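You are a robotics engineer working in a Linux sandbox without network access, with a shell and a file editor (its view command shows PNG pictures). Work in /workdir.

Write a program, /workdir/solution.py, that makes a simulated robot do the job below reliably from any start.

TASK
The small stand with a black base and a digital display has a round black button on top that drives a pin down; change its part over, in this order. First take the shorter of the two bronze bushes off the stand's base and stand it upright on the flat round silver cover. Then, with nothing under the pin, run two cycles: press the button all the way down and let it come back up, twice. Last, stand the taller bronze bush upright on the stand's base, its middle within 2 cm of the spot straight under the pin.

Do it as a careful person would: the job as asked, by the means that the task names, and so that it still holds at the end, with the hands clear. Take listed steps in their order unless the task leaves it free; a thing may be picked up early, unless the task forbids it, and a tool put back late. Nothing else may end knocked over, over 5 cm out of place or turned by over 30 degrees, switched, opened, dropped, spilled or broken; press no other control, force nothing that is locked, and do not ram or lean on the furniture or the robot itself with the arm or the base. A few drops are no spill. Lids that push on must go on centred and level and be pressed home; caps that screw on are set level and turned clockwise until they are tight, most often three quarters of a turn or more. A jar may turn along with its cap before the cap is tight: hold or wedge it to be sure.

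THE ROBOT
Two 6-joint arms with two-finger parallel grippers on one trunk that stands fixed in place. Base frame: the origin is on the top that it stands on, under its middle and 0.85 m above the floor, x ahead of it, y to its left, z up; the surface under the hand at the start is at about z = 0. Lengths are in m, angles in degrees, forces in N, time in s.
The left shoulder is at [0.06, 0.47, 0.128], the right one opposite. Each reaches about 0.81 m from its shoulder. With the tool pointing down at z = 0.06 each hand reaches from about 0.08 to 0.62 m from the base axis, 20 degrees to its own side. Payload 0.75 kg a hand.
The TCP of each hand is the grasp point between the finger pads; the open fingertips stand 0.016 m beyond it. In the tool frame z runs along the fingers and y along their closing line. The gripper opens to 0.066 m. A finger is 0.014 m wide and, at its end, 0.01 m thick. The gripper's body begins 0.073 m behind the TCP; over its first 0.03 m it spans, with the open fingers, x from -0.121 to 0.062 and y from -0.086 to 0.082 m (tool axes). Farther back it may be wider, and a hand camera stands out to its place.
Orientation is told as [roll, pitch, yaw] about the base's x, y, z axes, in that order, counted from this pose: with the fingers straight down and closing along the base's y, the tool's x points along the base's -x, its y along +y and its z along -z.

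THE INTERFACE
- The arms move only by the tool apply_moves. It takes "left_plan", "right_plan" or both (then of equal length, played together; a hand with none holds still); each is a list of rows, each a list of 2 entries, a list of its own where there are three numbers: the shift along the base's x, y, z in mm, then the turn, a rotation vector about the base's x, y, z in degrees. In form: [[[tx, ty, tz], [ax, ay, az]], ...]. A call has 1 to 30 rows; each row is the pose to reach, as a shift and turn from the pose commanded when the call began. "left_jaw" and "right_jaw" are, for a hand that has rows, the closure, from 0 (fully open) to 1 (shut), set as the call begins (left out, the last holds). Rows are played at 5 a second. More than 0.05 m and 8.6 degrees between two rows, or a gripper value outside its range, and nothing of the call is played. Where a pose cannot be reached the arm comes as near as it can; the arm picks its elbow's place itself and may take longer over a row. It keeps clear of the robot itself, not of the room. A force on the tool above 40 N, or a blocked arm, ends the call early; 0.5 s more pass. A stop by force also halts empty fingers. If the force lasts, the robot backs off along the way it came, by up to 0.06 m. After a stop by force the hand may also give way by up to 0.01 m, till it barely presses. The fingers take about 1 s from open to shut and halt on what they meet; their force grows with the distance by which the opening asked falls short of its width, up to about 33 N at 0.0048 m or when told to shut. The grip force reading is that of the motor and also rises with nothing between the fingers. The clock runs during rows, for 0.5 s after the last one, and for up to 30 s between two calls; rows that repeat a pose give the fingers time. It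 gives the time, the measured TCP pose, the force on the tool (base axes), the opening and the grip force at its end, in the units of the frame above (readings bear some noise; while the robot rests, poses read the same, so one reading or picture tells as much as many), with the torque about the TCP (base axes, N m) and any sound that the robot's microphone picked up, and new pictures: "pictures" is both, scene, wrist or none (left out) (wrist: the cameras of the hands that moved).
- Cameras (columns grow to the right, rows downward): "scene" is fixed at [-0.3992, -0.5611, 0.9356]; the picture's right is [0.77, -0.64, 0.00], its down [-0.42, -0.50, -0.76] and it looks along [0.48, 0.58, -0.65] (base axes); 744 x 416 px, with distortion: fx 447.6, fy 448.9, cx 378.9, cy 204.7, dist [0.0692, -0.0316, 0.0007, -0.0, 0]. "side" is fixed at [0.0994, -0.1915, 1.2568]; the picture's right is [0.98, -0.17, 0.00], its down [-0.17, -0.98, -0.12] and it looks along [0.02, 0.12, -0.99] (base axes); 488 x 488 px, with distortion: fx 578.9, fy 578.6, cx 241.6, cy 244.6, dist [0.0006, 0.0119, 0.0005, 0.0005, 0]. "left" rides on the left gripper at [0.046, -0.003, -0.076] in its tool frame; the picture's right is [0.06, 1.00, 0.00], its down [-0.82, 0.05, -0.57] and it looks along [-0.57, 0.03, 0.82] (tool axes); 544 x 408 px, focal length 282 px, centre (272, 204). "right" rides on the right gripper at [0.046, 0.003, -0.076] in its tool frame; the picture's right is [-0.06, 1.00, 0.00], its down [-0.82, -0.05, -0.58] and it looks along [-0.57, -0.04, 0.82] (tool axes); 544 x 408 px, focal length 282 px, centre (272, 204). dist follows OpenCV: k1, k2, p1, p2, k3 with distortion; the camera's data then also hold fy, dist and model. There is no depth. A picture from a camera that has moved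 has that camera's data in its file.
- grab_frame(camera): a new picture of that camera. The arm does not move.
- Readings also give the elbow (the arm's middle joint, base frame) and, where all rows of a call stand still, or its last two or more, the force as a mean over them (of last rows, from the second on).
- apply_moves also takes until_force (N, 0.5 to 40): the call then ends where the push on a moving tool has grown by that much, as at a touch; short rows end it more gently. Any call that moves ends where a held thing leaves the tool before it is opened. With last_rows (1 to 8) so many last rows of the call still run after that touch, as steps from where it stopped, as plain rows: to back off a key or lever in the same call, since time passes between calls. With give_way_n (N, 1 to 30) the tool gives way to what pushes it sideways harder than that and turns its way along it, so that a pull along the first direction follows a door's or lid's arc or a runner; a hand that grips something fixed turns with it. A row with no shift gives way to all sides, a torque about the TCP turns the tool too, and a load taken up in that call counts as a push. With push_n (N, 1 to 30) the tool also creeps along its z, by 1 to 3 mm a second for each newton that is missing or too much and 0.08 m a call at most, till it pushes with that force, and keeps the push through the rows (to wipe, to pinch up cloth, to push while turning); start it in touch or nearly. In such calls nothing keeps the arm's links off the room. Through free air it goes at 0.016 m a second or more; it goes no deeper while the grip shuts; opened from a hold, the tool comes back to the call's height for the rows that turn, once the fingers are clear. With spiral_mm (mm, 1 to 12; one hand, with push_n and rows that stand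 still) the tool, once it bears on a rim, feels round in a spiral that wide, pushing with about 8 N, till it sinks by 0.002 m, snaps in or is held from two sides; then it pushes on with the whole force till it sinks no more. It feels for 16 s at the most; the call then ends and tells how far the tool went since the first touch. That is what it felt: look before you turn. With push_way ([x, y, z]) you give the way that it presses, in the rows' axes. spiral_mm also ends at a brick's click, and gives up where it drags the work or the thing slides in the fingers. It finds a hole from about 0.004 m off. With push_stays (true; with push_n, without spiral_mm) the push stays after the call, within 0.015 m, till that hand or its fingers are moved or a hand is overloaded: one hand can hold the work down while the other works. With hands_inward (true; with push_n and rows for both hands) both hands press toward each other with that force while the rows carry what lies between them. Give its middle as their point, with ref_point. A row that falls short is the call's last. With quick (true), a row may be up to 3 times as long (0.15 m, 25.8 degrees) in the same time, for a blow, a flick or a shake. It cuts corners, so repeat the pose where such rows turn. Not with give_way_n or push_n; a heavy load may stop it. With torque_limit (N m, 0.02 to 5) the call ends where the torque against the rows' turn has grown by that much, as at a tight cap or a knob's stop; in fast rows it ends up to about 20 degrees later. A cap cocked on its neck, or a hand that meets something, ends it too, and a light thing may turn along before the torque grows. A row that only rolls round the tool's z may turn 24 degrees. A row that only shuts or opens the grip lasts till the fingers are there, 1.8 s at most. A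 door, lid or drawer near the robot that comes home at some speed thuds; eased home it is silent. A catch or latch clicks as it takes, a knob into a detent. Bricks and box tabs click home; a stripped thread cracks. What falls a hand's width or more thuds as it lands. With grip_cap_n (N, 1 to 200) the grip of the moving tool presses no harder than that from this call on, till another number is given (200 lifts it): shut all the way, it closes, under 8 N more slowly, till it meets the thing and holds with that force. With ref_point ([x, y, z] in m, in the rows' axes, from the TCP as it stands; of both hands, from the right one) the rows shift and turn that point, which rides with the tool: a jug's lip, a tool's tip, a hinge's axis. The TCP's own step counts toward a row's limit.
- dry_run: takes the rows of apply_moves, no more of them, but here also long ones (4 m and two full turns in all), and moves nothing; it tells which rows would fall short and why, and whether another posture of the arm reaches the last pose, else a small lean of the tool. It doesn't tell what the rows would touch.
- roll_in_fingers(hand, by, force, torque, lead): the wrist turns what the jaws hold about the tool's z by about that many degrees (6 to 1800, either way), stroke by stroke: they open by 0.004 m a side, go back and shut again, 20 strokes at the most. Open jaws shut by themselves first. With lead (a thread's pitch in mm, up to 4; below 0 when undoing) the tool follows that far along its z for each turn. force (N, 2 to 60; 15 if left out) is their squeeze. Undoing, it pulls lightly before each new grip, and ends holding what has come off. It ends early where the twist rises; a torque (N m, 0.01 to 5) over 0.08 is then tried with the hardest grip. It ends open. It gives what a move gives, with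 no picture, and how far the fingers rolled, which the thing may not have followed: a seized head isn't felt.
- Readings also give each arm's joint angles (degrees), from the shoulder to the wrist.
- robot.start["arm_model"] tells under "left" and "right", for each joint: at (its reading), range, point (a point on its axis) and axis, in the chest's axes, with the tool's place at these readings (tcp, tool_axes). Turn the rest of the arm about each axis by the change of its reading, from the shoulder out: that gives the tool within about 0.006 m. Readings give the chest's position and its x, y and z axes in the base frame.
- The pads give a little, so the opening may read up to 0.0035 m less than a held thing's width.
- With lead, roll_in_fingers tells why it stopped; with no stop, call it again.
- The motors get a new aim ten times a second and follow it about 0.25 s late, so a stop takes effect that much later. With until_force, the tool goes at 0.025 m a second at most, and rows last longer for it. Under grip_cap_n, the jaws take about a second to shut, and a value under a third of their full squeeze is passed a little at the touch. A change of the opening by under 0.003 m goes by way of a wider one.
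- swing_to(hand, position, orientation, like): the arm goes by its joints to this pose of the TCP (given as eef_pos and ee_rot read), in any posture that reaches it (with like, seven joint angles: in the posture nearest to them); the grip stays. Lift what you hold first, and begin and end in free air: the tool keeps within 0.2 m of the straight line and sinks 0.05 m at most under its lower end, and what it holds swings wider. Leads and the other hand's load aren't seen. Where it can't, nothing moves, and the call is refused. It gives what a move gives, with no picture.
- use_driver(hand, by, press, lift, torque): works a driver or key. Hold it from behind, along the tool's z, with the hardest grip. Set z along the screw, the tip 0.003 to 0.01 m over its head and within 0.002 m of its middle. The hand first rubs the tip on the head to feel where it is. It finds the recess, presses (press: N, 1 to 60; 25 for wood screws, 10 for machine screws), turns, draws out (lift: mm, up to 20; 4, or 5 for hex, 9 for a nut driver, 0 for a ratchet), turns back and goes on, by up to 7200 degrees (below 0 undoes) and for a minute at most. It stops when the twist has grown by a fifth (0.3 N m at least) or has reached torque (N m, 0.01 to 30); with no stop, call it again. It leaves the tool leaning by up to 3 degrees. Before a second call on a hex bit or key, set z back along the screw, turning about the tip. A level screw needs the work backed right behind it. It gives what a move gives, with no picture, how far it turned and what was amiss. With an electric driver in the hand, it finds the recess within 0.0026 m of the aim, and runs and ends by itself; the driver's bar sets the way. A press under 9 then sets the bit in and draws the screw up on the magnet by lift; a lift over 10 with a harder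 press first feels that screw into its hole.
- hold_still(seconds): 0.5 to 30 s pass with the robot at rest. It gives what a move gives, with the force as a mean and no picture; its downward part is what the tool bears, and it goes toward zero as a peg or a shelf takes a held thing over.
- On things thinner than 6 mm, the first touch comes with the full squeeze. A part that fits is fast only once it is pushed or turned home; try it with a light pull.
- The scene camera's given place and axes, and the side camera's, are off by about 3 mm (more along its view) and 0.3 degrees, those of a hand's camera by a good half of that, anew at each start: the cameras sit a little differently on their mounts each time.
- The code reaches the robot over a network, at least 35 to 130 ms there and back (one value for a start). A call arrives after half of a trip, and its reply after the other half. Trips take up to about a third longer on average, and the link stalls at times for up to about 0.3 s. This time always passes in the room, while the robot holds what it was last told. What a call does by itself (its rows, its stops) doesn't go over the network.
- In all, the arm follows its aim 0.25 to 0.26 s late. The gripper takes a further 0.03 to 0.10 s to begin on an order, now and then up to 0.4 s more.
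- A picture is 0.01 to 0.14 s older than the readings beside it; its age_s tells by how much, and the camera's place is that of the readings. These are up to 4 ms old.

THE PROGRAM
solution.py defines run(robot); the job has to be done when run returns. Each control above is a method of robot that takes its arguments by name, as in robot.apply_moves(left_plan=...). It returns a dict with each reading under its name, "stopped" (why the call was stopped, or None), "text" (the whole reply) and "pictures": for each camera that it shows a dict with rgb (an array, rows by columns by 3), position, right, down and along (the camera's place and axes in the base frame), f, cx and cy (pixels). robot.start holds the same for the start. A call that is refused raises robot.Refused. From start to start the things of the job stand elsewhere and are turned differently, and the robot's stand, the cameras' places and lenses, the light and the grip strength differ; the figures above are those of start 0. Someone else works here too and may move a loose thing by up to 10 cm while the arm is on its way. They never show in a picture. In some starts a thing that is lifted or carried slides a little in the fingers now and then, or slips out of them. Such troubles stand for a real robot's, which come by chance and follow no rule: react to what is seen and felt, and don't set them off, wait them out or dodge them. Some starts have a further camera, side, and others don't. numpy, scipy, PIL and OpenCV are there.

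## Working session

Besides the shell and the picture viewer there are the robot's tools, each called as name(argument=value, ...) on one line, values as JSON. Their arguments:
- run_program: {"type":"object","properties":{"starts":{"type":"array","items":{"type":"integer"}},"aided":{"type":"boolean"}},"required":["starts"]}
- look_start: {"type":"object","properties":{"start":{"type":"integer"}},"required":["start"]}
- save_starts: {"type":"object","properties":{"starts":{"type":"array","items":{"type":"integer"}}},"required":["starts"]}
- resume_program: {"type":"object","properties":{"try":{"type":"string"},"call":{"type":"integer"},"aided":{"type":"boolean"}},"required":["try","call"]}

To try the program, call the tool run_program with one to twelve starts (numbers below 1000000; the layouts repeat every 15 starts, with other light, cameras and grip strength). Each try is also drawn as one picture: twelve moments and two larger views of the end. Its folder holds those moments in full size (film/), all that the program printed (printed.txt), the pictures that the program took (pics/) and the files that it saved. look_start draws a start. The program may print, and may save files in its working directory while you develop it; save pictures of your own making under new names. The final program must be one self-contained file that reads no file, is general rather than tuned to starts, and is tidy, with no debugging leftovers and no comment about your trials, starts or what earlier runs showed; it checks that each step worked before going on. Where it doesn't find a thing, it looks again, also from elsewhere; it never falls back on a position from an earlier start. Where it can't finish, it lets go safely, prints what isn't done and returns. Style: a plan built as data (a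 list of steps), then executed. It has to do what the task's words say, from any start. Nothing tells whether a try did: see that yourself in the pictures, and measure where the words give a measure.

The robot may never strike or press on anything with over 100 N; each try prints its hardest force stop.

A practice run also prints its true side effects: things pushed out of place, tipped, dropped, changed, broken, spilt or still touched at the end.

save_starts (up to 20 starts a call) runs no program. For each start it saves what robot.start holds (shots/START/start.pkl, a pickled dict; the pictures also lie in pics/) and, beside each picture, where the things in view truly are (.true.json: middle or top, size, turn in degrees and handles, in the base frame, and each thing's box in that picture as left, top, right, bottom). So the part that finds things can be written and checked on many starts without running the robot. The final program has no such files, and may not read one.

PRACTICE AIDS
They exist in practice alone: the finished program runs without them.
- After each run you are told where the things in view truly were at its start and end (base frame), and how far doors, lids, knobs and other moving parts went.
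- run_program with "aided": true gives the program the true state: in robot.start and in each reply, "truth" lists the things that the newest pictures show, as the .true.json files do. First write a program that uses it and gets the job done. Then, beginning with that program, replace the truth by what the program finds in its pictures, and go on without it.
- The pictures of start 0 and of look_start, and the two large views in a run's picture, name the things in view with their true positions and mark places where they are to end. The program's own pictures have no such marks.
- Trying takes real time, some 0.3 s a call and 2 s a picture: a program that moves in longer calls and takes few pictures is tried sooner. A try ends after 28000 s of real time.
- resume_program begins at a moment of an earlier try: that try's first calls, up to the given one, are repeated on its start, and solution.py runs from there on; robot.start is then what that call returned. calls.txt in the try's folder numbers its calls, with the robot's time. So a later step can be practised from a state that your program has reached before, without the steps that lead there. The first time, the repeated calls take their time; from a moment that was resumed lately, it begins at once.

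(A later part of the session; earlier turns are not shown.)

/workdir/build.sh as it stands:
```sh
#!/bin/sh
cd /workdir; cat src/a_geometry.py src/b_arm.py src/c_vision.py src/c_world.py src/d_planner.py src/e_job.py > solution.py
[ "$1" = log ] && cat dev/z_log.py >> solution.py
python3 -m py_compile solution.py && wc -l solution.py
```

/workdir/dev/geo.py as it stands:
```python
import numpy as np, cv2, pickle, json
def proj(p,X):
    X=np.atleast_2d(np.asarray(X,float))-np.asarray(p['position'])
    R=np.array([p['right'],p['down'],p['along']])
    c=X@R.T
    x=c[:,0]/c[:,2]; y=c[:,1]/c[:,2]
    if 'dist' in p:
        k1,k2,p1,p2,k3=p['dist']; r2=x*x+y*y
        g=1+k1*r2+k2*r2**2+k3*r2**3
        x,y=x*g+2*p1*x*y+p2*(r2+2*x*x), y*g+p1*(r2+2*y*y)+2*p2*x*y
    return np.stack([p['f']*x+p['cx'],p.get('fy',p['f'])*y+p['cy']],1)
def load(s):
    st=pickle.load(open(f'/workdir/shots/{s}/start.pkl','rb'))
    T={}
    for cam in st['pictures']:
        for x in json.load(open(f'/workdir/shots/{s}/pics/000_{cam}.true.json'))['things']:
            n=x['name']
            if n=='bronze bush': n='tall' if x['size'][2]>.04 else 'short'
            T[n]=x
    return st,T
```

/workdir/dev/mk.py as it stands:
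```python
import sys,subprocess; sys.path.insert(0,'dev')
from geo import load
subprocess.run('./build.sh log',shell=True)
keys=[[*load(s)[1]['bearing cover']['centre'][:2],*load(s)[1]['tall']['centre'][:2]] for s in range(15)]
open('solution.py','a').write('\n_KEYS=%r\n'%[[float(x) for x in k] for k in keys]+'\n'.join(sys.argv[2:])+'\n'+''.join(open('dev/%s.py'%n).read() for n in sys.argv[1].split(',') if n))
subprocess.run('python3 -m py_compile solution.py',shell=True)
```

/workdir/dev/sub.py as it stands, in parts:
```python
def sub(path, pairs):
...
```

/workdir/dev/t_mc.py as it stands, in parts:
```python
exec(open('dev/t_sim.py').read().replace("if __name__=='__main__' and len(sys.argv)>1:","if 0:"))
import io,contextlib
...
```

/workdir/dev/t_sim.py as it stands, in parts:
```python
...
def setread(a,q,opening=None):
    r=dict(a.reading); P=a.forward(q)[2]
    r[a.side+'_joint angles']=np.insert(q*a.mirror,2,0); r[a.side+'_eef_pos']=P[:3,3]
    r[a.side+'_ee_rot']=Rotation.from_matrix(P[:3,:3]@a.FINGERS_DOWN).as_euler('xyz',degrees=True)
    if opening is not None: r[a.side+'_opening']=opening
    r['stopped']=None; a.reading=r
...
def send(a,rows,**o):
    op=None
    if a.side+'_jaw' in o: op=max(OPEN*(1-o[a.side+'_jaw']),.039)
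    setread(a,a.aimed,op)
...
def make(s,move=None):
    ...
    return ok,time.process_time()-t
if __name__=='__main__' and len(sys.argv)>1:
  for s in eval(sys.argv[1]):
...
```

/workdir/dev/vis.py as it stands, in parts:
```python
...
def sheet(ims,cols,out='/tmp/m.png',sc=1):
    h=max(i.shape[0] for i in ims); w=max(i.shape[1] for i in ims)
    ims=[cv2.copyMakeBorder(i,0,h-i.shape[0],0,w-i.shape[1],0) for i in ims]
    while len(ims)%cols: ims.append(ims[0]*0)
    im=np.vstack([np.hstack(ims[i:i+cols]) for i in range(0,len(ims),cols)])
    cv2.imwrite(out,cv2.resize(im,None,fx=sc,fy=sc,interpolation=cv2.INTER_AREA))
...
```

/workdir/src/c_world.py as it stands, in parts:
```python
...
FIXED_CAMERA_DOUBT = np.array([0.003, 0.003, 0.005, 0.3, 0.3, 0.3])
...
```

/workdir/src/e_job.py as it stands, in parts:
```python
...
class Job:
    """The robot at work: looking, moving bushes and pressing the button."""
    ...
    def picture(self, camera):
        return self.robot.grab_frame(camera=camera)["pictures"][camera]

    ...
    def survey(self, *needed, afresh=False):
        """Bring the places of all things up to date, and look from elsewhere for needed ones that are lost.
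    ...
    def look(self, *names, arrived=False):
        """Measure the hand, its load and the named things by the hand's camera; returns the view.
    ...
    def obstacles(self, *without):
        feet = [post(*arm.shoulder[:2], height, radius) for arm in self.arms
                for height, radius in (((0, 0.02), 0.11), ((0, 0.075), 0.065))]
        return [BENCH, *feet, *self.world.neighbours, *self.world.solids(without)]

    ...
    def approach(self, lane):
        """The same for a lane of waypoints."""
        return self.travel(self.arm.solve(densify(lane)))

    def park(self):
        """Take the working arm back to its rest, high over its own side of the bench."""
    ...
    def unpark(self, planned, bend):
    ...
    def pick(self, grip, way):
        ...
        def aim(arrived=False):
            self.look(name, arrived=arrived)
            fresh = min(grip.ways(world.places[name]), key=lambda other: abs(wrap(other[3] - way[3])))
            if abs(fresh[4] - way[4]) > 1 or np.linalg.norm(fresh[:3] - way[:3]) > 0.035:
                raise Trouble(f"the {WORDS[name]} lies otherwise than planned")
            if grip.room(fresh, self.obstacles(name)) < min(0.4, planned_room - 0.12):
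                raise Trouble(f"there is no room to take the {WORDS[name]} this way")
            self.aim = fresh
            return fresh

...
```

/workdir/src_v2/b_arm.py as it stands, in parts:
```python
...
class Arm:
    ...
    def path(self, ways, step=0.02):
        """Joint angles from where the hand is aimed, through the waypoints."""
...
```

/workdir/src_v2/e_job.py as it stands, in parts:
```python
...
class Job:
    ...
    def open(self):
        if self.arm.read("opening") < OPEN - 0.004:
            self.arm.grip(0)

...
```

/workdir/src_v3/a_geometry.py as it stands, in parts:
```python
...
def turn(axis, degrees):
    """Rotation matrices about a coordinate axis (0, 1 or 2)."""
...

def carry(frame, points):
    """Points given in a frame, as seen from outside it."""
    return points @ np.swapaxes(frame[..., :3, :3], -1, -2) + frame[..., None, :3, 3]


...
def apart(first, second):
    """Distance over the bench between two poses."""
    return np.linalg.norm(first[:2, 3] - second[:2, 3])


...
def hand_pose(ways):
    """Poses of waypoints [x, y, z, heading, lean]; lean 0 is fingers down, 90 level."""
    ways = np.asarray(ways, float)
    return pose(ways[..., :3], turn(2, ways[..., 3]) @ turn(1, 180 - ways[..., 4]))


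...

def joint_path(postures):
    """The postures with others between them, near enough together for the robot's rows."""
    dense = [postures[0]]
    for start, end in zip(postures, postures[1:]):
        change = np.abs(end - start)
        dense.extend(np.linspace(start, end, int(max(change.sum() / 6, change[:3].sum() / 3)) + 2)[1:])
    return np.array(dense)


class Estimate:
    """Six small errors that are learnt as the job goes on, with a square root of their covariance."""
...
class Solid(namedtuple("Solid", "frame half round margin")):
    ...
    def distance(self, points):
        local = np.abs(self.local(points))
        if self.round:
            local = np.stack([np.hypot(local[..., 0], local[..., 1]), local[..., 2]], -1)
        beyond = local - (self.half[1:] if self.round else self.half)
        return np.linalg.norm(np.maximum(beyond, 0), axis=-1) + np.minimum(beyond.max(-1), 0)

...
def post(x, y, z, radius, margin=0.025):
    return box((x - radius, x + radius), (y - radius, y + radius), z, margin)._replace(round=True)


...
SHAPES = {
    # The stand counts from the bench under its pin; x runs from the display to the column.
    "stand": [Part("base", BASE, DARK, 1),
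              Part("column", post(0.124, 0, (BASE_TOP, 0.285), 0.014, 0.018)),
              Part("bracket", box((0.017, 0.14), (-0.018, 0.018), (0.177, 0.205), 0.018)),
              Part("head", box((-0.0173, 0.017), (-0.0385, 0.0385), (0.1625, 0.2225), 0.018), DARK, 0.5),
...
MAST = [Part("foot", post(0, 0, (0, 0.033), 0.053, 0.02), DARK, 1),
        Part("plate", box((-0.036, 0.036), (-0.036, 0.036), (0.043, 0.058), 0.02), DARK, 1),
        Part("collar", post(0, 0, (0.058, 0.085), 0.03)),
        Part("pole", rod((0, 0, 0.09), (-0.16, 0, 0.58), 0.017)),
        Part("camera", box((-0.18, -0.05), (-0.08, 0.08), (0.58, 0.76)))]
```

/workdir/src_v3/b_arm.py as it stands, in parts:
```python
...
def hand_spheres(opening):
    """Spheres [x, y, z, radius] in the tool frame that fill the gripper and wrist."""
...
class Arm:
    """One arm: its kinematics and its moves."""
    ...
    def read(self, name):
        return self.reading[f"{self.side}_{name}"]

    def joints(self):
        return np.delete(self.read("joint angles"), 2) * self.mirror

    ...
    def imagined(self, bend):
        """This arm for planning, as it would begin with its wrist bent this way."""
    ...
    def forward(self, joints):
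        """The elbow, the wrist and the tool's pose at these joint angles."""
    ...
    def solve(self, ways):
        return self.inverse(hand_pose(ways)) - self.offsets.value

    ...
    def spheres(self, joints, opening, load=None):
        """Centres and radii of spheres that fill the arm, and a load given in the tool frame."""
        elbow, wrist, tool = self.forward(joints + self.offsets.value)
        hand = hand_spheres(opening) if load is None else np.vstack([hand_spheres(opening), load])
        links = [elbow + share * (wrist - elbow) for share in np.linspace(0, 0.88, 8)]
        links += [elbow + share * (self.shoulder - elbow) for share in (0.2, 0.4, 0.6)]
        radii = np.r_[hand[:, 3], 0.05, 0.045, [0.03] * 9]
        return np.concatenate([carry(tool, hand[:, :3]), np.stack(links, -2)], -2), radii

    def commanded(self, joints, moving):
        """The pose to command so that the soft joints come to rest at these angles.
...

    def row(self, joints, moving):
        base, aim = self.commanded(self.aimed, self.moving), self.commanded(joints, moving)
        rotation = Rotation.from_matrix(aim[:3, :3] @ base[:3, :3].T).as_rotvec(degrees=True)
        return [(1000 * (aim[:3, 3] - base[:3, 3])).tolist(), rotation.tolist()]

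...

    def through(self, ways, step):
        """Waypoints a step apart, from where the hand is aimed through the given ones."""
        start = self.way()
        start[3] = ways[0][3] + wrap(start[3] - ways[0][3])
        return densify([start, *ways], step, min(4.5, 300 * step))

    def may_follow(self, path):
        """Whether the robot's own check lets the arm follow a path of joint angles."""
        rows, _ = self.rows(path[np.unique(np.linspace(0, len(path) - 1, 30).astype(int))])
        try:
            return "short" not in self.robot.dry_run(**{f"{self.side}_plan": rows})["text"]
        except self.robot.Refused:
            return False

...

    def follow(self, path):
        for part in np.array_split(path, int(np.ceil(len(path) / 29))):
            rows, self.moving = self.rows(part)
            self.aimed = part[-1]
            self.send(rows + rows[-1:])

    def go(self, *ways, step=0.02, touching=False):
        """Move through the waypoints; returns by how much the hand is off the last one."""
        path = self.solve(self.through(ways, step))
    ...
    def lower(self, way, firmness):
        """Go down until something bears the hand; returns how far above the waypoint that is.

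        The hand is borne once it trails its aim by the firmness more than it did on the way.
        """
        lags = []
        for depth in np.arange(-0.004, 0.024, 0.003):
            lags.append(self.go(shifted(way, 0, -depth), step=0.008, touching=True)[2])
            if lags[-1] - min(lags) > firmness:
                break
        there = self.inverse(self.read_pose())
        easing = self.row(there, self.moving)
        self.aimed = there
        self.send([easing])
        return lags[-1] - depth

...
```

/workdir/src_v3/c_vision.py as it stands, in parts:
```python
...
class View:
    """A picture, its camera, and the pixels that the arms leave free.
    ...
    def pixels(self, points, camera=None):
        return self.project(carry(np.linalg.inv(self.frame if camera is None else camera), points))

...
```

```bash
cd /workdir; ls runs/018_start0/pics | head -50 | tr '\n' ' '; cat > /tmp/q4.py <<'EOF'
exec(open('dev/vis.py').read())
L=pickle.load(open(sys.argv[1]+'/log.pkl','rb')); ims=[]
for n in map(int,sys.argv[2:]):
    e=next(e for e in L['log'] if e['n']==n); pic=e['pic']
    v=View(pic,Estimate(FIXED_CAMERA_DOUBT)); v.frame=e['fits'][-1]['view']
    k=3; im=cv2.resize(pic['rgb'][...,::-1],None,fx=k,fy=k,interpolation=cv2.INTER_CUBIC); im=np.clip(im*1.4,0,255).astype(np.uint8)
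    A=[Arm(types.SimpleNamespace(start=L['start']),x) for x in('right','left')]
    a=A[1]; a.reading=e['reads'][1]; a.offsets.value=e['offsets'][1]
    c,r=a.spheres(a.joints(),a.read('opening'))
    d=(c-v.frame[:3,3])@v.frame[:3,2]; px=v.pixels(c)
    for p,rr,dd in zip(px,r,d):
        if rr>.025: cv2.circle(im,(int(p[0]*k),int(p[1]*k)),int(k*v.focal[0]*rr/dd),(0,0,255),1,cv2.LINE_AA)
    m=(px[-8]*k).astype(int); x0=max(m[0]-320,0); y0=max(m[1]-320,0); ims.append(im[y0:y0+640,x0:x0+640])
sheet(ims,2)
EOF
python3 /tmp/q4.py runs/018_start0 24 25
```

```text
000_left.json 000_left.png 000_right.json 000_right.png 000_scene.json 000_scene.png 000_side.json 000_side.png 001_scene.json 001_scene.png 002_side.json 002_side.png 015_right.json 015_right.png 019_right.json 019_right.png 026_right.json 026_right.png 032_right.json 032_right.png 035_scene.json 035_scene.png 036_side.json 036_side.png 040_right.json 040_right.png 043_right.json 043_right.png 045_right.json 045_right.png 056_right.json 056_right.png 069_scene.json 069_scene.png 070_side.json 070_side.png 071_scene.json 071_scene.png 072_side.json 072_side.png 083_right.json 083_right.png 087_right.json 087_right.png 093_right.json 093_right.png 097_scene.json 097_scene.png 098_side.json 098_side.png 
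```

View /tmp/m.png

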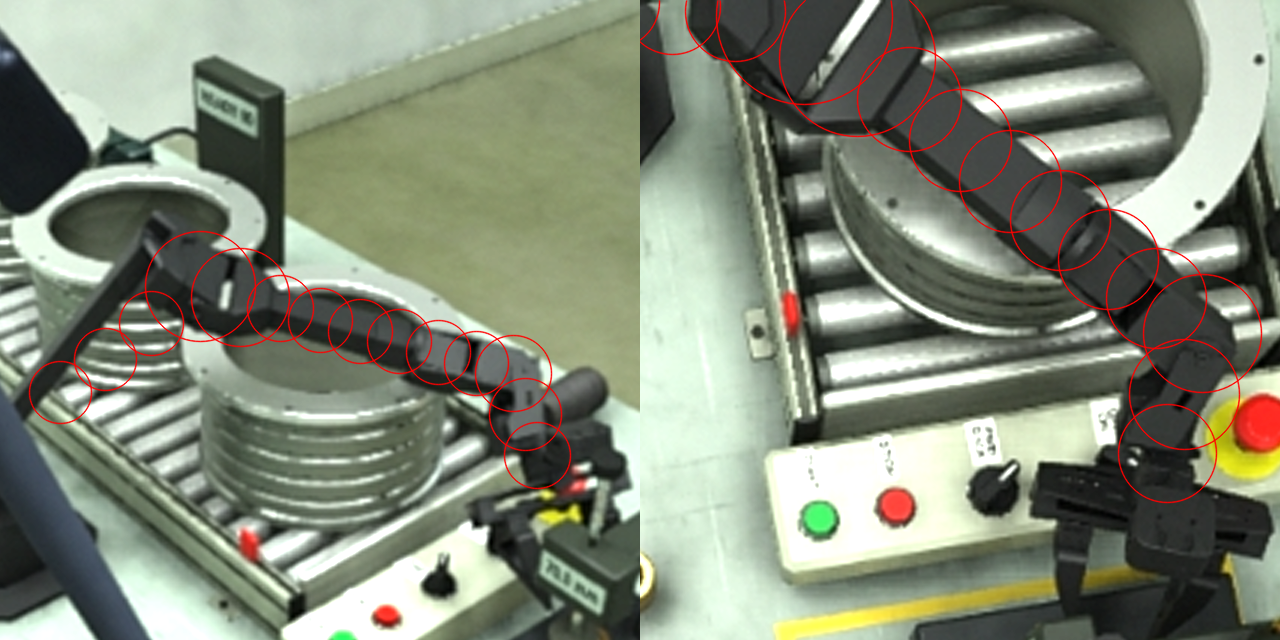

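```bash
cd /workdir; cat > /tmp/q3.py <<'EOF'
exec(open('dev/t_sim.py').read().replace("if __name__=='__main__' and len(sys.argv)>1:","if 0:"))
L=pickle.load(open('runs/018_start0/log.pkl','rb'))
j=make(0); a=j.arms[1].imagined(-1)
e=next(e for e in L['log'] if e['n']==27); a.offsets.value=e['offsets'][1]; print(a.offsets.value)
names=['bench','f','f','f','f']+['box','green','sw','estop','rail','r1','r2','r3','right']+[p.name for p in MAST]+[p.name for p in SHAPES['stand']]
for w in ([0.391,-0.02,0.113,-110,48],[0.389+.004,-0.027+.002,0.106+.005,-110,48],[0.38+.003,-0.033-.001,0.096+.009,-95,48],[0.378,-0.055,0.08,-90,40]):
    q=a.solve([np.array(w,float)]); c,r=a.spheres(q,.051); out=[]
    for n,s in zip(names,j.obstacles('short')):
        d=s.distance(c[0])-r; k=np.argmin(d); out.append((round(d[k]*1000),n,c[0][k].round(3).tolist(), hand_spheres(.051)[k].round(3).tolist() if k<len(hand_spheres(.051)) else k-len(r)))
    print(w,q.round()); [print('   ',o) for o in sorted(out)[:4]]
EOF
python3 /tmp/q3.py; grep -n "travel\|swing" runs/018_start0/log.txt | tail -14 | cut -c1-140; grep -n "GEAR\|green" runs/018_start0/log.txt | cut -c1-120
```

```text
[ 1.225 -0.222 -0.195 -2.161 -0.101  0.331]
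[0.391, -0.02, 0.113, -110, 48] [[-44.  38.  69. 132. -63. -93.]]
    (28, 'r3', [0.416, 0.143, 0.257], np.int64(-4))
    (33, 'sw', [0.424, 0.071, 0.132], [0.051, 0.0, -0.085, 0.011])
    (36, 'column', [0.416, -0.038, 0.106], [0.0, 0.03, 0.011, 0.005])
    (37, 'bracket', [0.439, -0.012, 0.156], [-0.016, 0.042, -0.046, 0.011])
[0.393, -0.025, 0.111, -110, 48] [[-44.  39.  67. 132. -63. -94.]]
    (26, 'r3', [0.392, 0.163, 0.264], np.int64(-5))
    (31, 'column', [0.418, -0.043, 0.104], [0.0, 0.03, 0.011, 0.005])
    (31, 'sw', [0.426, 0.066, 0.13], [0.051, 0.0, -0.085, 0.011])
    (34, 'bracket', [0.441, -0.017, 0.154], [-0.016, 0.042, -0.046, 0.011])
[0.383, -0.034, 0.105, -95, 48] [[ -48.   33.   80.  130.  -45. -102.]]
    (20, 'foot', [0.353, -0.03, 0.111], [-0.004, -0.03, -0.005, 0.006])
    (21, 'head', [0.343, -0.007, 0.148], [-0.016, -0.042, -0.046, 0.011])
    (25, 'sw', [0.391, 0.063, 0.124], [0.051, 0.0, -0.085, 0.011])
    (27, 'r3', [0.373, 0.138, 0.252], np.int64(-4))
[0.378, -0.055, 0.08, -90, 40] [[ -53.   37.   74.  146.  -43. -121.]]
    (4, 'foot', [0.335, -0.038, 0.126], [-0.016, -0.042, -0.046, 0.011])
    (5, 'head', [0.362, -0.069, 0.222], [-0.102, -0.016, -0.1, 0.007])
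    (6, 'bracket', [0.362, -0.051, 0.217], [-0.085, -0.016, -0.108, 0.007])
    (18, 'pin', [0.362, -0.069, 0.222], [-0.102, -0.016, -0.1, 0.007])
112: swing r [  0.4 -34.2  80.8  -0.1  99.9  -0.2]
146: swing r [  0.2 -34.4  80.3  -0.1 100.1  -0.1]
147: swing r [100.7 -28.1 111.8 106.3 -82.7 -98. ]
150: travel True [  19.6   19.2  102.3 -118.1  -69.5   65. ] F [15.7, 4.4, -2.4] t=164.7
190: travel True [101.1 -27.8 111.6 106.2 -83.3 -98.8] F [-0.9, 9.8, 6.1] t=211.8
191: swing r [  0.1 -34.1  80.8  -0.1 100.   -0.1]
192: swing l [ -0.1 -34.   80.8   0.1 100.5  -0. ]
193: swing l [-100.7  -27.7  112.  -106.1  -82.5   98.1]
196: travel True [ -39.7   31.7   65.3  142.9  -72.2 -102.3] F [4.0, -3.1, 6.2] t=247.0
229: travel True [ -45.    23.4   82.9  145.3  -55.8 -112.9] F [13.3, -12.4, -1.9] t=274.3
265: travel True [ -46.7   22.    84.8  146.6  -51.4 -119.4] F [8.1, -10.3, -3.8] t=302.4
312: travel True [ -84.    26.    79.7  152.3  -43.  -131.8] F [-2.3, 20.5, -4.8] t=342.8
349: travel True [-101.1  -28.1  111.7 -106.2  -83.3   98.5] F [1.1, -12.0, 7.8] t=390.7
350: swing l [ -0.1 -34.2  80.9  -0.2  99.8   0.1]
20:   fit green button F sc 0.88 seen 1.00 at [0.209 0.085 0.   ] d [  1.6 -88.4   0. ] tilt 0
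21:   fit green button F sc 0.88 seen 1.00 at [0.21  0.085 0.   ] d [  2.5 -88.4   0. ] tilt 0
132:   fit green button F sc 0.88 seen 1.00 at [0.209 0.086 0.   ] d [  1.6 -88.2   0. ] tilt 0
133:   fit green button F sc 0.88 seen 1.00 at [0.21  0.085 0.   ] d [  2.6 -88.5   0. ] tilt 0
```

```bash
cd /workdir; cat > /tmp/q5.py <<'EOF'
exec(open('dev/vis.py').read())
import json
print([ (t['name'],t.get('centre'),t.get('size')) for t in json.load(open(glob.glob('shots/0/pics/*scene.true.json')[0])) if 'ring' in t['name']] if isinstance(json.load(open(glob.glob('shots/0/pics/*scene.true.json')[0])),list) else json.load(open(glob.glob('shots/0/pics/*scene.true.json')[0])).keys())
L=pickle.load(open('runs/018_start0/log.pkl','rb')); ims=[]
for n in (1,2):
    e=next(e for e in L['log'] if e['n']==n); pic=e['pic']
    v=View(pic,Estimate(FIXED_CAMERA_DOUBT)); v.frame=e['fits'][-1]['view']
    k=4; im=cv2.resize(pic['rgb'][...,::-1],None,fx=k,fy=k,interpolation=cv2.INTER_CUBIC)
    for z,r in((.21,.146),(.06,.146)):
        P=turn(2,np.arange(0,360,3))[...,0]*r+[.39,.325,z]
        for p in v.pixels(P): cv2.circle(im,(int((p[0]+.5)*k),int((p[1]+.5)*k)),1,(0,0,255),-1)
    m=(v.pixels(np.array([[.39,.22,.13]]))[0]*k).astype(int); x0=max(m[0]-350,0); y0=max(m[1]-300,0); ims.append(im[y0:y0+560,x0:x0+700])
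sheet(ims,2)
EOF
python3 /tmp/q5.py
```

```text
dict_keys(['time_s', 'things'])
```

View /tmp/m.png

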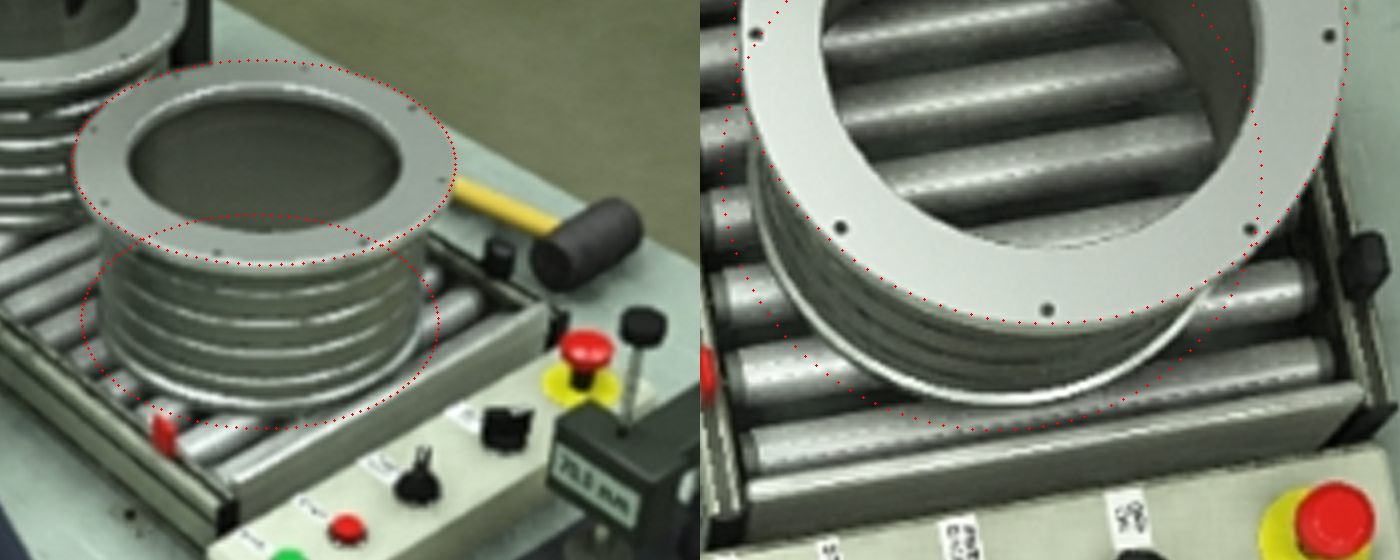

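```bash
cd /workdir; cat > dev/z_probe.py <<'EOF'

def _run(robot):
    job = Job(robot); job.survey(*SHAPES)
    arm = job.arms[1]; job.unpark(arm, -1)
    ring = post(.39, .325, (0, .21), .146)
    for wrist, heading, lean in (((0.44, 0.11), -20, 75), ((0.40, 0.10), 0, 60)):
        def way(z):
            w = np.array([0, 0, 0, heading, lean], float); w[:3] = np.r_[wrist, z] + arm.lengths[2] * hand_pose(w)[:3, 2]; return w
        print("approach", job.approach([way(.33), way(.30)]), arm.solve([way(.3)]))
        for z in np.arange(.30, .205, -.005):
            miss = arm.go(way(z), step=.008, touching=True)
            e, w, t = arm.forward(arm.joints()); P = e + np.linspace(0, 1, 31)[:, None] * (w - e); d = ring.distance(P)
            print("z %.3f miss %.1f F %s axis-ring %.3f at share %.2f" % (z, miss[2] * 1000, arm.read("ft_force"), d.min(), np.argmin(d) / 30))
            if miss[2] > .007: break
        job.picture("scene"); job.picture("side")
        arm.go(way(.33))
    job.park()
EOF
python3 dev/mk.py z_probe
```

```text
1517 solution.py
```

run_program(starts=[0], aided=true)

```text
start 0: the program crashed; ended at 50 s after 30 calls; force stops 0; side effects: ring is still touched; picture: runs/019_start0/film.png
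truly, at the start (base frame, m): bronze bush middle [0.33, -0.074, 0.061], turned -90.0 degrees; bearing cover middle [0.035, -0.184, 0.006], turned 162.0 degrees; gauge plunger middle [0.333, -0.074, 0.203], slid to -0.0 (shut 0.0, open 0.07); bronze bush middle [0.069, 0.074, 0.025], turned 87.0 degrees; gauge table top [0.333, -0.074, 0.045], turned 180.0 degrees; metal ring middle [0.39, 0.325, 0.135], turned -100.0 degrees; metal ring middle [0.39, 0.65, 0.135], turned -86.0 degrees; twenty-eighth bench conveyor roller middle [0.39, 0.47, 0.044], turned to 0.0 degrees (shut 0.0, open 360.0); twenty-ninth bench conveyor roller middle [0.39, 0.424, 0.044], turned to -0.0 degrees (shut 0.0, open 360.0); twenty-seventh bench conveyor roller middle [0.39, 0.515, 0.044], turned to 0.0 degrees (shut 0.0, open 360.0); bench scale middle [0.372, -0.469, 0.03], turned -90.0 degrees; thirtieth bench conveyor roller middle [0.39, 0.378, 0.044], turned to -0.0 degrees (shut 0.0, open 360.0); twenty-sixth bench conveyor roller middle [0.39, 0.561, 0.044], turned to 0.0 degrees (shut 0.0, open 360.0); tare button middle [0.207, -0.544, 0.042], slid to -0.0 (shut 0.0, open 0.002); thirty-first bench conveyor roller middle [0.39, 0.332, 0.044], turned to -0.0 degrees (shut 0.0, open 360.0); twenty-fifth bench conveyor roller middle [0.39, 0.607, 0.044], turned to 0.0 degrees (shut 0.0, open 360.0)
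truly, at the end (base frame, m): bronze bush middle [0.33, -0.074, 0.061], turned -90.0 degrees; bearing cover middle [0.035, -0.184, 0.006], turned 162.0 degrees; gauge plunger middle [0.333, -0.074, 0.203], slid to -0.0 (shut 0.0, open 0.07); bronze bush middle [0.069, 0.074, 0.025], turned 87.0 degrees; gauge table top [0.333, -0.074, 0.045], turned 180.0 degrees; track emergency switch middle [0.52, 0.095, 0.089], slid to 0.0 (shut 0.0, open 0.008); marker pen middle [0.75, 0.05, 0.009], turned -82.0 degrees; track power switch middle [0.425, 0.087, 0.073], turned to 70.0 degrees (shut 0.0, open 70.0); rubber mallet middle [0.7, 0.38, 0.029], turned -86.0 degrees; height gauge middle [0.38, -0.074, 0.143], turned -90.0 degrees; thirty-fourth bench conveyor roller middle [0.39, 0.195, 0.044], turned to 0.0 degrees (shut 0.0, open 360.0); track direction switch middle [0.335, 0.087, 0.073], turned to 0.0 degrees (shut 0.0, open 70.0); bench scale middle [0.372, -0.469, 0.03], turned -90.0 degrees; tare button middle [0.207, -0.544, 0.042], slid to -0.0 (shut 0.0, open 0.002); thirty-third bench conveyor roller middle [0.39, 0.241, 0.044], turned to -0.0 degrees (shut 0.0, open 360.0); sponge middle [0.7, -0.24, 0.016]
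truly, parts that move: gauge plunger slides from 0 (shut) to 70 (open) mm: -0 at the start, -0 to -0 on the way, -0 at the end; twenty-eighth bench conveyor roller turns from 0 (shut) to 360 (open) degrees: 0 at the start, 0 to 0 on the way, 0 at the end; twenty-ninth bench conveyor roller turns from 0 (shut) to 360 (open) degrees: -0 at the start, -0 to -0 on the way, -0 at the end; twenty-seventh bench conveyor roller turns from 0 (shut) to 360 (open) degrees: 0 at the start, 0 to 0 on the way, 0 at the end; thirtieth bench conveyor roller turns from 0 (shut) to 360 (open) degrees: -0 at the start, -0 to -0 on the way, -0 at the end; twenty-sixth bench conveyor roller turns from 0 (shut) to 360 (open) degrees: 0 at the start, 0 to 0 on the way, 0 at the end; tare button slides from 0 (shut) to 2 (open) mm: -0 at the start, -0 to -0 on the way, -0 at the end; thirty-first bench conveyor roller turns from 0 (shut) to 360 (open) degrees: -0 at the start, -0 to -0 on the way, -0 at the end
4] axis-ring 0.097 at share 0.73
z 0.290 miss 0.6 F [1.6, -3.2, 5.8] axis-ring 0.093 at share 0.77
z 0.285 miss 1.7 F [2.2, -2.8, 5.2] axis-ring 0.089 at share 0.77
z 0.280 miss 1.6 F [0.6, -2.5, 5.1] axis-ring 0.086 at share 0.77
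z 0.275 miss 1.6 F [0.8, -3.5, 5.1] axis-ring 0.081 at share 0.77
z 0.270 miss 1.2 F [2.0, -3.2, 5.1] axis-ring 0.078 at share 0.77
z 0.265 miss 2.2 F [2.5, -3.2, 5.0] axis-ring 0.074 at share 0.77
z 0.260 miss 2.1 F [1.3, -3.4, 4.4] axis-ring 0.071 at share 0.77
z 0.255 miss 1.8 F [2.9, -3.1, 4.4] axis-ring 0.067 at share 0.77
z 0.250 miss 2.1 F [3.2, -3.0, 4.2] axis-ring 0.063 at share 0.77
z 0.245 miss 2.1 F [1.7, -3.6, 5.5] axis-ring 0.059 at share 0.77
z 0.240 miss 2.3 F [2.0, -2.6, 4.7] axis-ring 0.056 at share 0.77
z 0.235 miss 2.5 F [2.0, -1.9, 4.4] axis-ring 0.052 at share 0.77
z 0.230 miss 2.2 F [1.8, -2.4, 5.6] axis-ring 0.049 at share 0.73
z 0.225 miss 1.3 F [1.4, -3.1, 5.4] axis-ring 0.044 at share 0.73
z 0.220 miss 1.4 F [2.4, -2.2, 4.1] axis-ring 0.041 at share 0.73
z 0.215 miss 0.5 F [3.5, -1.7, 4.4] axis-ring 0.037 at share 0.73
z 0.210 miss 0.9 F [2.9, -2.7, 4.9] axis-ring 0.033 at share 0.73
Traceback (most recent call last):
  File "solution.py", line 1516, in run
    try: _run(_Robot(robot))
         ~~~~^^^^^^^^^^^^^^^
  File "solution.py", line 1536, in _run
    arm.go(way(.33))
    ~~~~~~^^^^^^^^^^
  File "solution.py", line 1495, in new
    r = old(self, *a, **k)
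  File "solution.py", line 456, in go
    self.follow(np.vstack([joint_path([self.aimed, path[0]])[1:-1], path[1:]]))
    ~~~~~~~~~~~^^^^^^^^^^^^^^^^^^^^^^^^^^^^^^^^^^^^^^^^^^^^^^^^^^^^^^^^^^^^^^^^
  File "solution.py", line 449, in follow
    self.send(rows + rows[-1:])
    ~~~~~~~~~^^^^^^^^^^^^^^^^^^
  File "solution.py", line 435, in send
    self.reading = self.robot.apply_moves(**{f"{self.side}_plan": rows}, **options)
                   ~~~~~~~~~~~~~~~~~~~~~~^^^^^^^^^^^^^^^^^^^^^^^^^^^^^^^^^^^^^^^^^^
  File "solution.py", line 1488, in apply_moves
    r = self._r.apply_moves(**k)
Refused: row 1 steps farther than a row can; nothing moved
```

```bash
cd /workdir; cat runs/019_start0/printed.txt | head -8 | cut -c1-200; tail -8 runs/019_start0/log.txt | cut -c1-200; tail -5 runs/019_start0/calls.txt | cut -c1-600
```

```text
approach True [[ -43.459   36.204   60.468 -111.84   -24.473  107.358]]
z 0.300 miss 1.9 F [2.0, -4.0, 5.1] axis-ring 0.101 at share 0.73
z 0.295 miss 1.1 F [0.1, -1.0, 6.4] axis-ring 0.097 at share 0.73
z 0.290 miss 0.6 F [1.6, -3.2, 5.8] axis-ring 0.093 at share 0.77
z 0.285 miss 1.7 F [2.2, -2.8, 5.2] axis-ring 0.089 at share 0.77
z 0.280 miss 1.6 F [0.6, -2.5, 5.1] axis-ring 0.086 at share 0.77
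z 0.275 miss 1.6 F [0.8, -3.5, 5.1] axis-ring 0.081 at share 0.77
z 0.270 miss 1.2 F [2.0, -3.2, 5.1] axis-ring 0.078 at share 0.77
 go l [  0.621   0.044   0.183 -20.     75.   ] miss [-2.1 -2.2  2.5] F [2.0, -1.9, 4.4] t=44.5
 go l [  0.621   0.044   0.178 -20.     75.   ] miss [-2.2 -2.3  2.2] F [1.8, -2.4, 5.6] t=45.5
 go l [  0.621   0.044   0.173 -20.     75.   ] miss [-2.1 -2.8  1.3] F [1.4, -3.1, 5.4] t=46.5
 go l [  0.621   0.044   0.168 -20.     75.   ] miss [-2.1 -3.3  1.4] F [2.4, -2.2, 4.1] t=47.4
 go l [  0.621   0.044   0.163 -20.     75.   ] miss [-2.3 -3.7  0.5] F [3.5, -1.7, 4.4] t=48.4
 go l [  0.621   0.044   0.158 -20.     75.   ] miss [-2.3 -4.1  0.9] F [2.9, -2.7, 4.9] t=49.4
pic 3 scene t=-1.0
pic 4 side t=-1.0
25 47.4 s apply_moves
26 48.4 s apply_moves
27 49.4 s apply_moves
28 49.4 s grab_frame
29 49.5 s grab_frame
```

View /workdir/runs/019_start0/film.png

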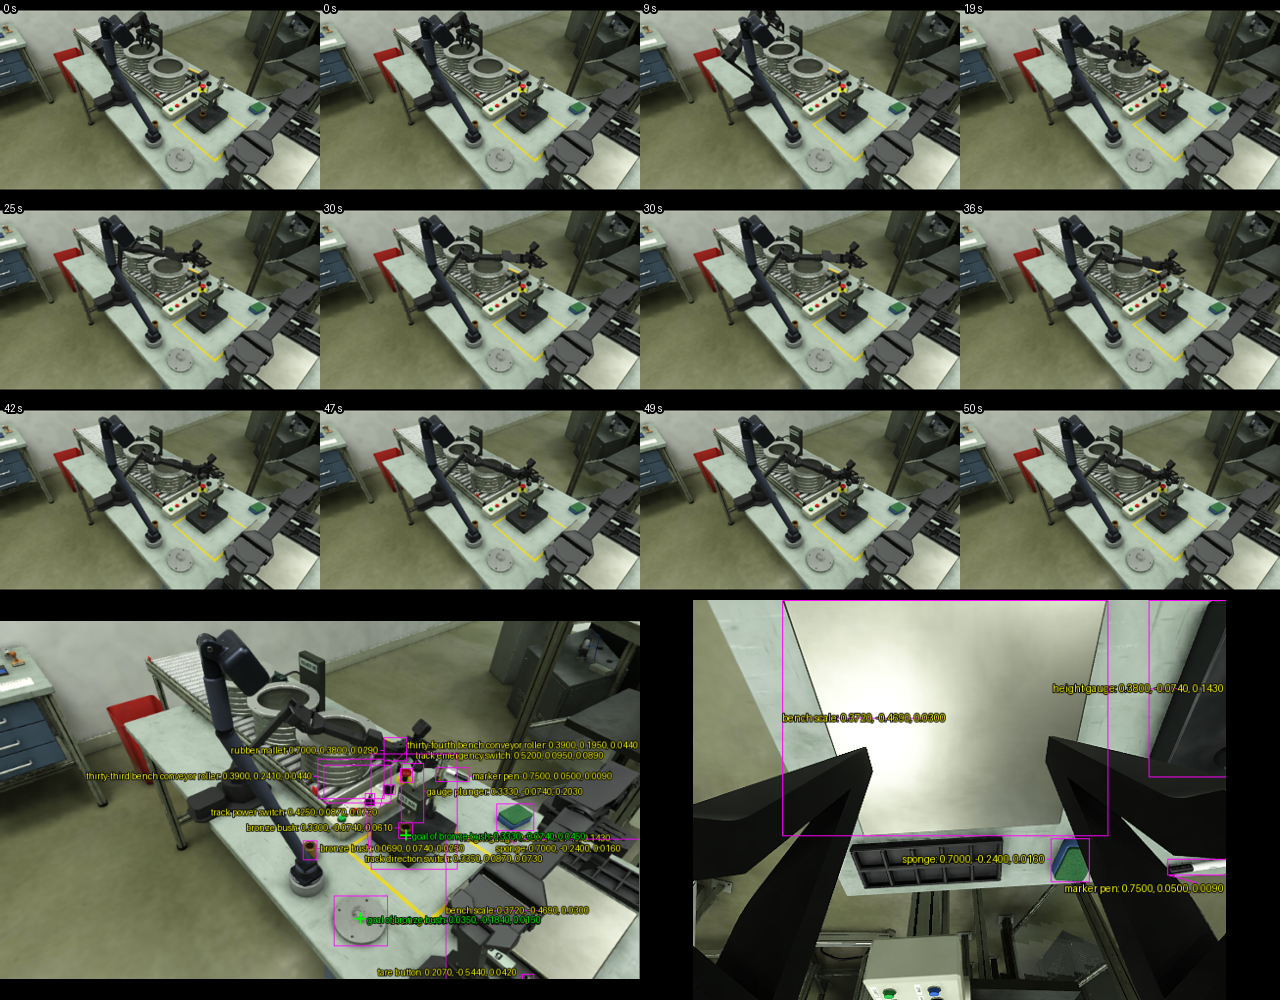

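```bash
cd /workdir; cat > /tmp/q6.py <<'EOF'
exec(open('dev/t_sim.py').read().replace("if __name__=='__main__' and len(sys.argv)>1:","if 0:"))
j=make(0); arm=j.arms[1]; j.unpark(arm,-1)
def way(z,wrist=(0.44,.11),heading=-20,lean=75):
    w = np.array([0, 0, 0, heading, lean], float); w[:3] = np.r_[wrist, z] + arm.lengths[2] * hand_pose(w)[:3, 2]; return w
arm.aimed=arm.solve([way(.215)])[0]; setread(arm,arm.aimed)
old=Arm.send
def s(a,rows,**o): print(np.array(rows).reshape(-1,6).round(1)[:3]); old(a,rows,**o)
Arm.send=s
arm.go(way(.21),step=.008,touching=True); print(arm.aimed)
arm.go(way(.33))
EOF
python3 /tmp/q6.py; sed -n 435,456p solution.py | head -3;  python3 - <<'EOF'
import pickle,numpy as np
L=pickle.load(open('/workdir/runs/019_start0/log.pkl','rb')); print(L['log'][-1]['reads'][1]['left_joint angles'])
EOF
```

```text
[[  0.   -0.1 -23.8   1.1   1.2  -0. ]
 [  0.   -0.1 -23.8   1.1   1.2  -0. ]]
[-43.459  41.114  69.338 -80.101 -22.976  72.859]
[[-1.4  0.3 57.5 -2.3 -2.3 -0.2]
 [-2.3  1.  77.6 -2.3 -2.3 -0.3]
 [-2.7  3.1 97.6 -2.2 -2.3  0.1]]
        self.reading = self.robot.apply_moves(**{f"{self.side}_plan": rows}, **options)
        if self.reading["stopped"]:
            self.take_stock()
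[43.7, 41.2, 0.0, 69.3, 79.1, -22.7, -72.1]
```

```bash
cd /workdir; cat > /tmp/e2.py <<'EOF'
exec(open('dev/sub.py').read())
sub('src/a_geometry.py',[
('''def joint_path(postures):
    """The postures with others between them, near enough together for the robot's rows."""''',
'''def joint_path(postures):
    """The postures with others between them, a few degrees apart."""'''),
('''def carry(frame, points):''','''def row_between(base, aim):
    """The robot's row, in millimetres and degrees, that leads from one pose to another."""
    rotation = Rotation.from_matrix(aim[:3, :3] @ base[:3, :3].T).as_rotvec(degrees=True)
    return [(1000 * (aim[:3, 3] - base[:3, 3])).tolist(), rotation.tolist()]


def carry(frame, points):'''),
])
sub('src/b_arm.py',[
("radii = np.r_[hand[:, 3], 0.05, 0.045, [0.03] * 9]","radii = np.r_[hand[:, 3], [0.05] * 7, 0.04, [0.035] * 3]"),
(('    def row(self, joints, moving):','    def through('),
'''    def course(self, path):
        """Pairs of joint angles and the way each joint last moved, a row apart at most, along a path."""
        course, last = [np.array([self.aimed, self.moving])], self.aimed
        for joints in path:
            changed = np.abs(joints - last) > 0.15
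            state = np.array([joints, np.where(changed, np.sign(joints - last), course[-1][1])])
            last = np.where(changed, joints, last)
            shift, swing = np.linalg.norm(row_between(self.commanded(*course[-1]), self.commanded(*state)), axis=1)
            course.extend(np.linspace(course[-1], state, int(max(shift / 45, swing / 8)) + 2)[1:])
        return np.array(course[1:])

    def rows(self, course):
        base = self.commanded(self.aimed, self.moving)
        return [row_between(base, self.commanded(*state)) for state in course]

'''),
("rows, _ = self.rows(path[np.unique(np.linspace(0, len(path) - 1, 30).astype(int))])",
 "course = self.course(path)\n        rows = self.rows(course[np.unique(np.linspace(0, len(course) - 1, 30).astype(int))])"),
(('    def follow(self, path):','    def go('),
'''    def follow(self, path):
        course = self.course(path)
        for part in np.array_split(course, int(np.ceil(len(course) / 29))):
            rows = self.rows(part)
            self.aimed, self.moving = part[-1]
            self.send(rows + rows[-1:])

'''),
('''        easing = self.row(there, self.moving)
        self.aimed = there
        self.send([easing])
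''','''        easing, self.aimed = self.rows([(there, self.moving)]), there
        self.send(easing)
'''),
])
sub('src/e_job.py',[
('''            self.look(name, arrived=arrived)
            fresh = min(''','''            self.look(name, arrived=arrived)
            self.aim = None
            fresh = min('''),
("< min(0.4, planned_room - 0.12)","< min(0.3, planned_room - 0.12)"),
])
EOF
python3 /tmp/e2.py; python3 /tmp/q6.py; export OMP_NUM_THREADS=1; (python3 dev/t_sim.py "range(15)" > /tmp/sim.txt &);  timeout 500 python3 dev/t_mc.py short "range(40)" > /tmp/mc_short.txt; cut -c1-200 /tmp/sim.txt | sed 's/PICK//g; s/lean//g; s/PUT//g; s/0\././g'; cut -c1-120 /tmp/mc_short.txt
```

```text
[[  0.   -0.1 -23.8   1.1   1.2  -0. ]
 [  0.   -0.1 -23.8   1.1   1.2  -0. ]]
[-43.459  41.114  69.338 -80.101 -22.976  72.859]
[[-0.2 -0.1 28.7 -1.1 -1.1 -0.1]
 [-1.4  0.3 57.5 -2.3 -2.3 -0.2]
 [-2.3  1.  77.6 -2.3 -2.3 -0.3]]
0 True 2.0s  short r 63 h0 r.79 |  cover [ .04 -.18] h20 r.79 |  tall r 10 h20 r.78 |  None [.2 . ] h60 r1.00 |  tall r 63 h60 r.88 |  stand  h0 r.85
1 True 12.1s  short r 63 h0 r.79 |  cover [ .15 -.28] h-10 r.79 |  tall r 63 h30 r1.00 |  stand  h-10 r.84
2 True 14.5s  short r 63 h0 r.79 |  cover [ .09 -.24] h0 r.79 |  tall r 63 h30 r1.00 |  stand  h0 r.85
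3 True 15.9s  short r 63 h0 r.79 |  cover [ .12 -.17] h0 r.79 |  tall l 63 h-20 r1.00 |  stand  h-10 r.84
4 True 13.9s  short r 63 h0 r.79 |  cover [ .16 -.21] h0 r.79 |  tall r 63 h60 r1.00 |  stand  h0 r.85
5 True 14.4s  short r 63 h0 r.79 |  cover [ .05 -.24] h20 r.79 |  tall r 63 h100 r1.00 |  stand  h10 r.84
6 True 36.5s  short l 63 h0 r.79 |  None [.29 .07] h0 r.79 |  short l 45 h0 r.68 |  cover [.15 .03] h-50 r.68 |  tall l 63 h-20 r1.00 |  stand  h0 r.85
7 True 15.5s  short r 63 h0 r.79 |  cover [ .09 -.18] h10 r.79 |  tall l 63 h-40 r1.00 |  stand  h-10 r.84
8 True 11.7s  short r 63 h0 r.79 |  cover [ .04 -.25] h20 r.79 |  tall r 63 h130 r.94 |  stand  h10 r.84
9 True 15.6s  short r 63 h0 r.79 |  cover [ .09 -.19] h10 r.79 |  tall r 45 h50 r.93 |  None [ .29 -.17] h0 r.79 |  tall r 63 h0 r1.00 |  stand  h0 r.85
10 True 11.1s  short r 63 h0 r.79 |  cover [ .07 -.27] h10 r.79 |  tall r 63 h60 r1.00 |  stand  h-10 r.84
11 True 12.7s  short r 63 h0 r.79 |  cover [ .07 -.29] h0 r.63 |  tall r 63 h100 r1.00 |  stand  h10 r.84
12 True 13.8s  short r 63 h0 r.79 |  cover [ .06 -.16] h10 r.79 |  tall l 63 h-70 r.65 |  stand  h-10 r.73
13 True 12.9s  short r 63 h0 r.79 |  cover [ .11 -.13] h10 r.79 |  tall l 63 h0 r.97 |  stand  h0 r.85
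14 True 12.7s  short r 63 h0 r.79 |  cover [ .11 -.22] h0 r.79 | * tall r 66 h40 r.82 |  stand  h0 r.87
0 0 OK 12s [46. 13.] min 0.63 | * r 66 h100 r.63 
1 1 OK 10s [44. 52.] min 0.77 |  r 63 h-40 r.77 
2 2 OK 11s [ 18. -50.] min 0.70 |  r 63 h30 r.70 
3 3 OK 10s [50. 32.] min 0.45 | * l 40 h-75 r.45 
4 4 OK 12s [ 68. -26.] min 0.69 |  r 55 h70 r.69 
5 5 OK 12s [62. 23.] min 0.56 | * l 40 h-80 r.56 
6 6 OK 14s [78. -6.] min 0.33 | * r 70 h65 r.33 
7 7 FAIL 9s [87. -3.] min 0.00 |  Trouble: there is no way to take the shorter bush
8 8 OK 17s [ 45. -51.] min 0.69 |  r 55 h80 r.69 
9 9 OK 16s [ 41. -47.] min 0.69 |  r 55 h80 r.69 
10 10 OK 11s [ 55. -16.] min 0.69 |  r 55 h90 r.69 
11 11 OK 20s [49. 54.] min 0.57 | * l 33 h-85 r.57 >None [ .16 -.2 ] h-100 r.71  r 55 h0 r.81 
12 12 OK 12s [19. 55.] min 0.79 |  r 63 h-30 r.79 
13 13 OK 9s [83. 45.] min 0.24 | * l 33 h-70 r.24 
14 14 OK 9s [ -4. -53.] min 0.79 |  r 63 h0 r.79 
15 0 OK 11s [-32.  43.] min 0.79 |  r 63 h10 r.79 
16 1 OK 10s [53. 38.] min 0.79 |  r 63 h-60 r.79 
17 2 OK 12s [ 30. -48.] min 0.69 |  r 55 h80 r.69 
18 3 OK 10s [-13.  53.] min 0.77 |  r 63 h10 r.77 
19 4 OK 6s [-11.  52.] min 0.79 |  r 63 h0 r.79 
20 5 OK 9s [52. 53.] min 0.70 | * l 40 h-55 r.70 
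21 6 OK 11s [-17. -53.] min 0.69 |  r 55 h110 r.69 
22 7 OK 14s [-43.  45.] min 0.79 |  r 63 h20 r.79 
23 8 OK 8s [35. 40.] min 0.79 |  l 63 h-80 r.79 
24 9 OK 13s [ 35. -39.] min 0.69 |  r 55 h80 r.69 
25 10 OK 7s [24. 42.] min 0.68 |  r 63 h-40 r.68 
26 11 OK 21s [75. 35.] min 0.52 | * l 40 h-70 r.52 >None [ .16 -.2 ] h-100 r1.00  r 55 h0 r.81 
27 12 OK 10s [45. 46.] min 0.69 |  l 55 h-90 r.69 
28 13 OK 9s [  2. -51.] min 0.79 |  r 63 h10 r.79 
29 14 OK 10s [69. 23.] min 0.29 | * r 55 h-60 r.29 
30 0 OK 10s [64. 44.] min 0.48 | * l 40 h-65 r.48 
31 1 OK 11s [ 41. -31.] min 0.69 |  r 55 h100 r.69 
32 2 OK 7s [ 79. -17.] min 0.52 |  r 63 h60 r.52 
33 3 OK 11s [ 50. -34.] min 0.67 |  r -35 h-80 r.67 
34 4 OK 15s [ 68. -44.] min 0.68 |  r 45 h90 r.68 
35 5 OK 16s [ 86. -39.] min 0.69 |  r 55 h80 r.69 
36 6 OK 13s [ 52. -43.] min 0.69 |  r 55 h100 r.69 
37 7 OK 10s [74. 36.] min 0.79 |  l 63 h-70 r.79 
38 8 OK 12s [ 44. -21.] min 0.69 |  r 55 h110 r.69 
39 9 OK 12s [40. 49.] min 0.39 | * r -30 h120 r.39 
```

```bash
cd /workdir; python3 dev/mk.py z_hard "_SPOTS={0:[(46,13)],3:[(72,-3)],5:[(50,32)],6:[(-40,40),(64,44)],9:[(-40,40),(69,23)],11:[(40,49)],13:[(80,-30)],14:[(85,40)]}"
```

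```text
1525 solution.py
```

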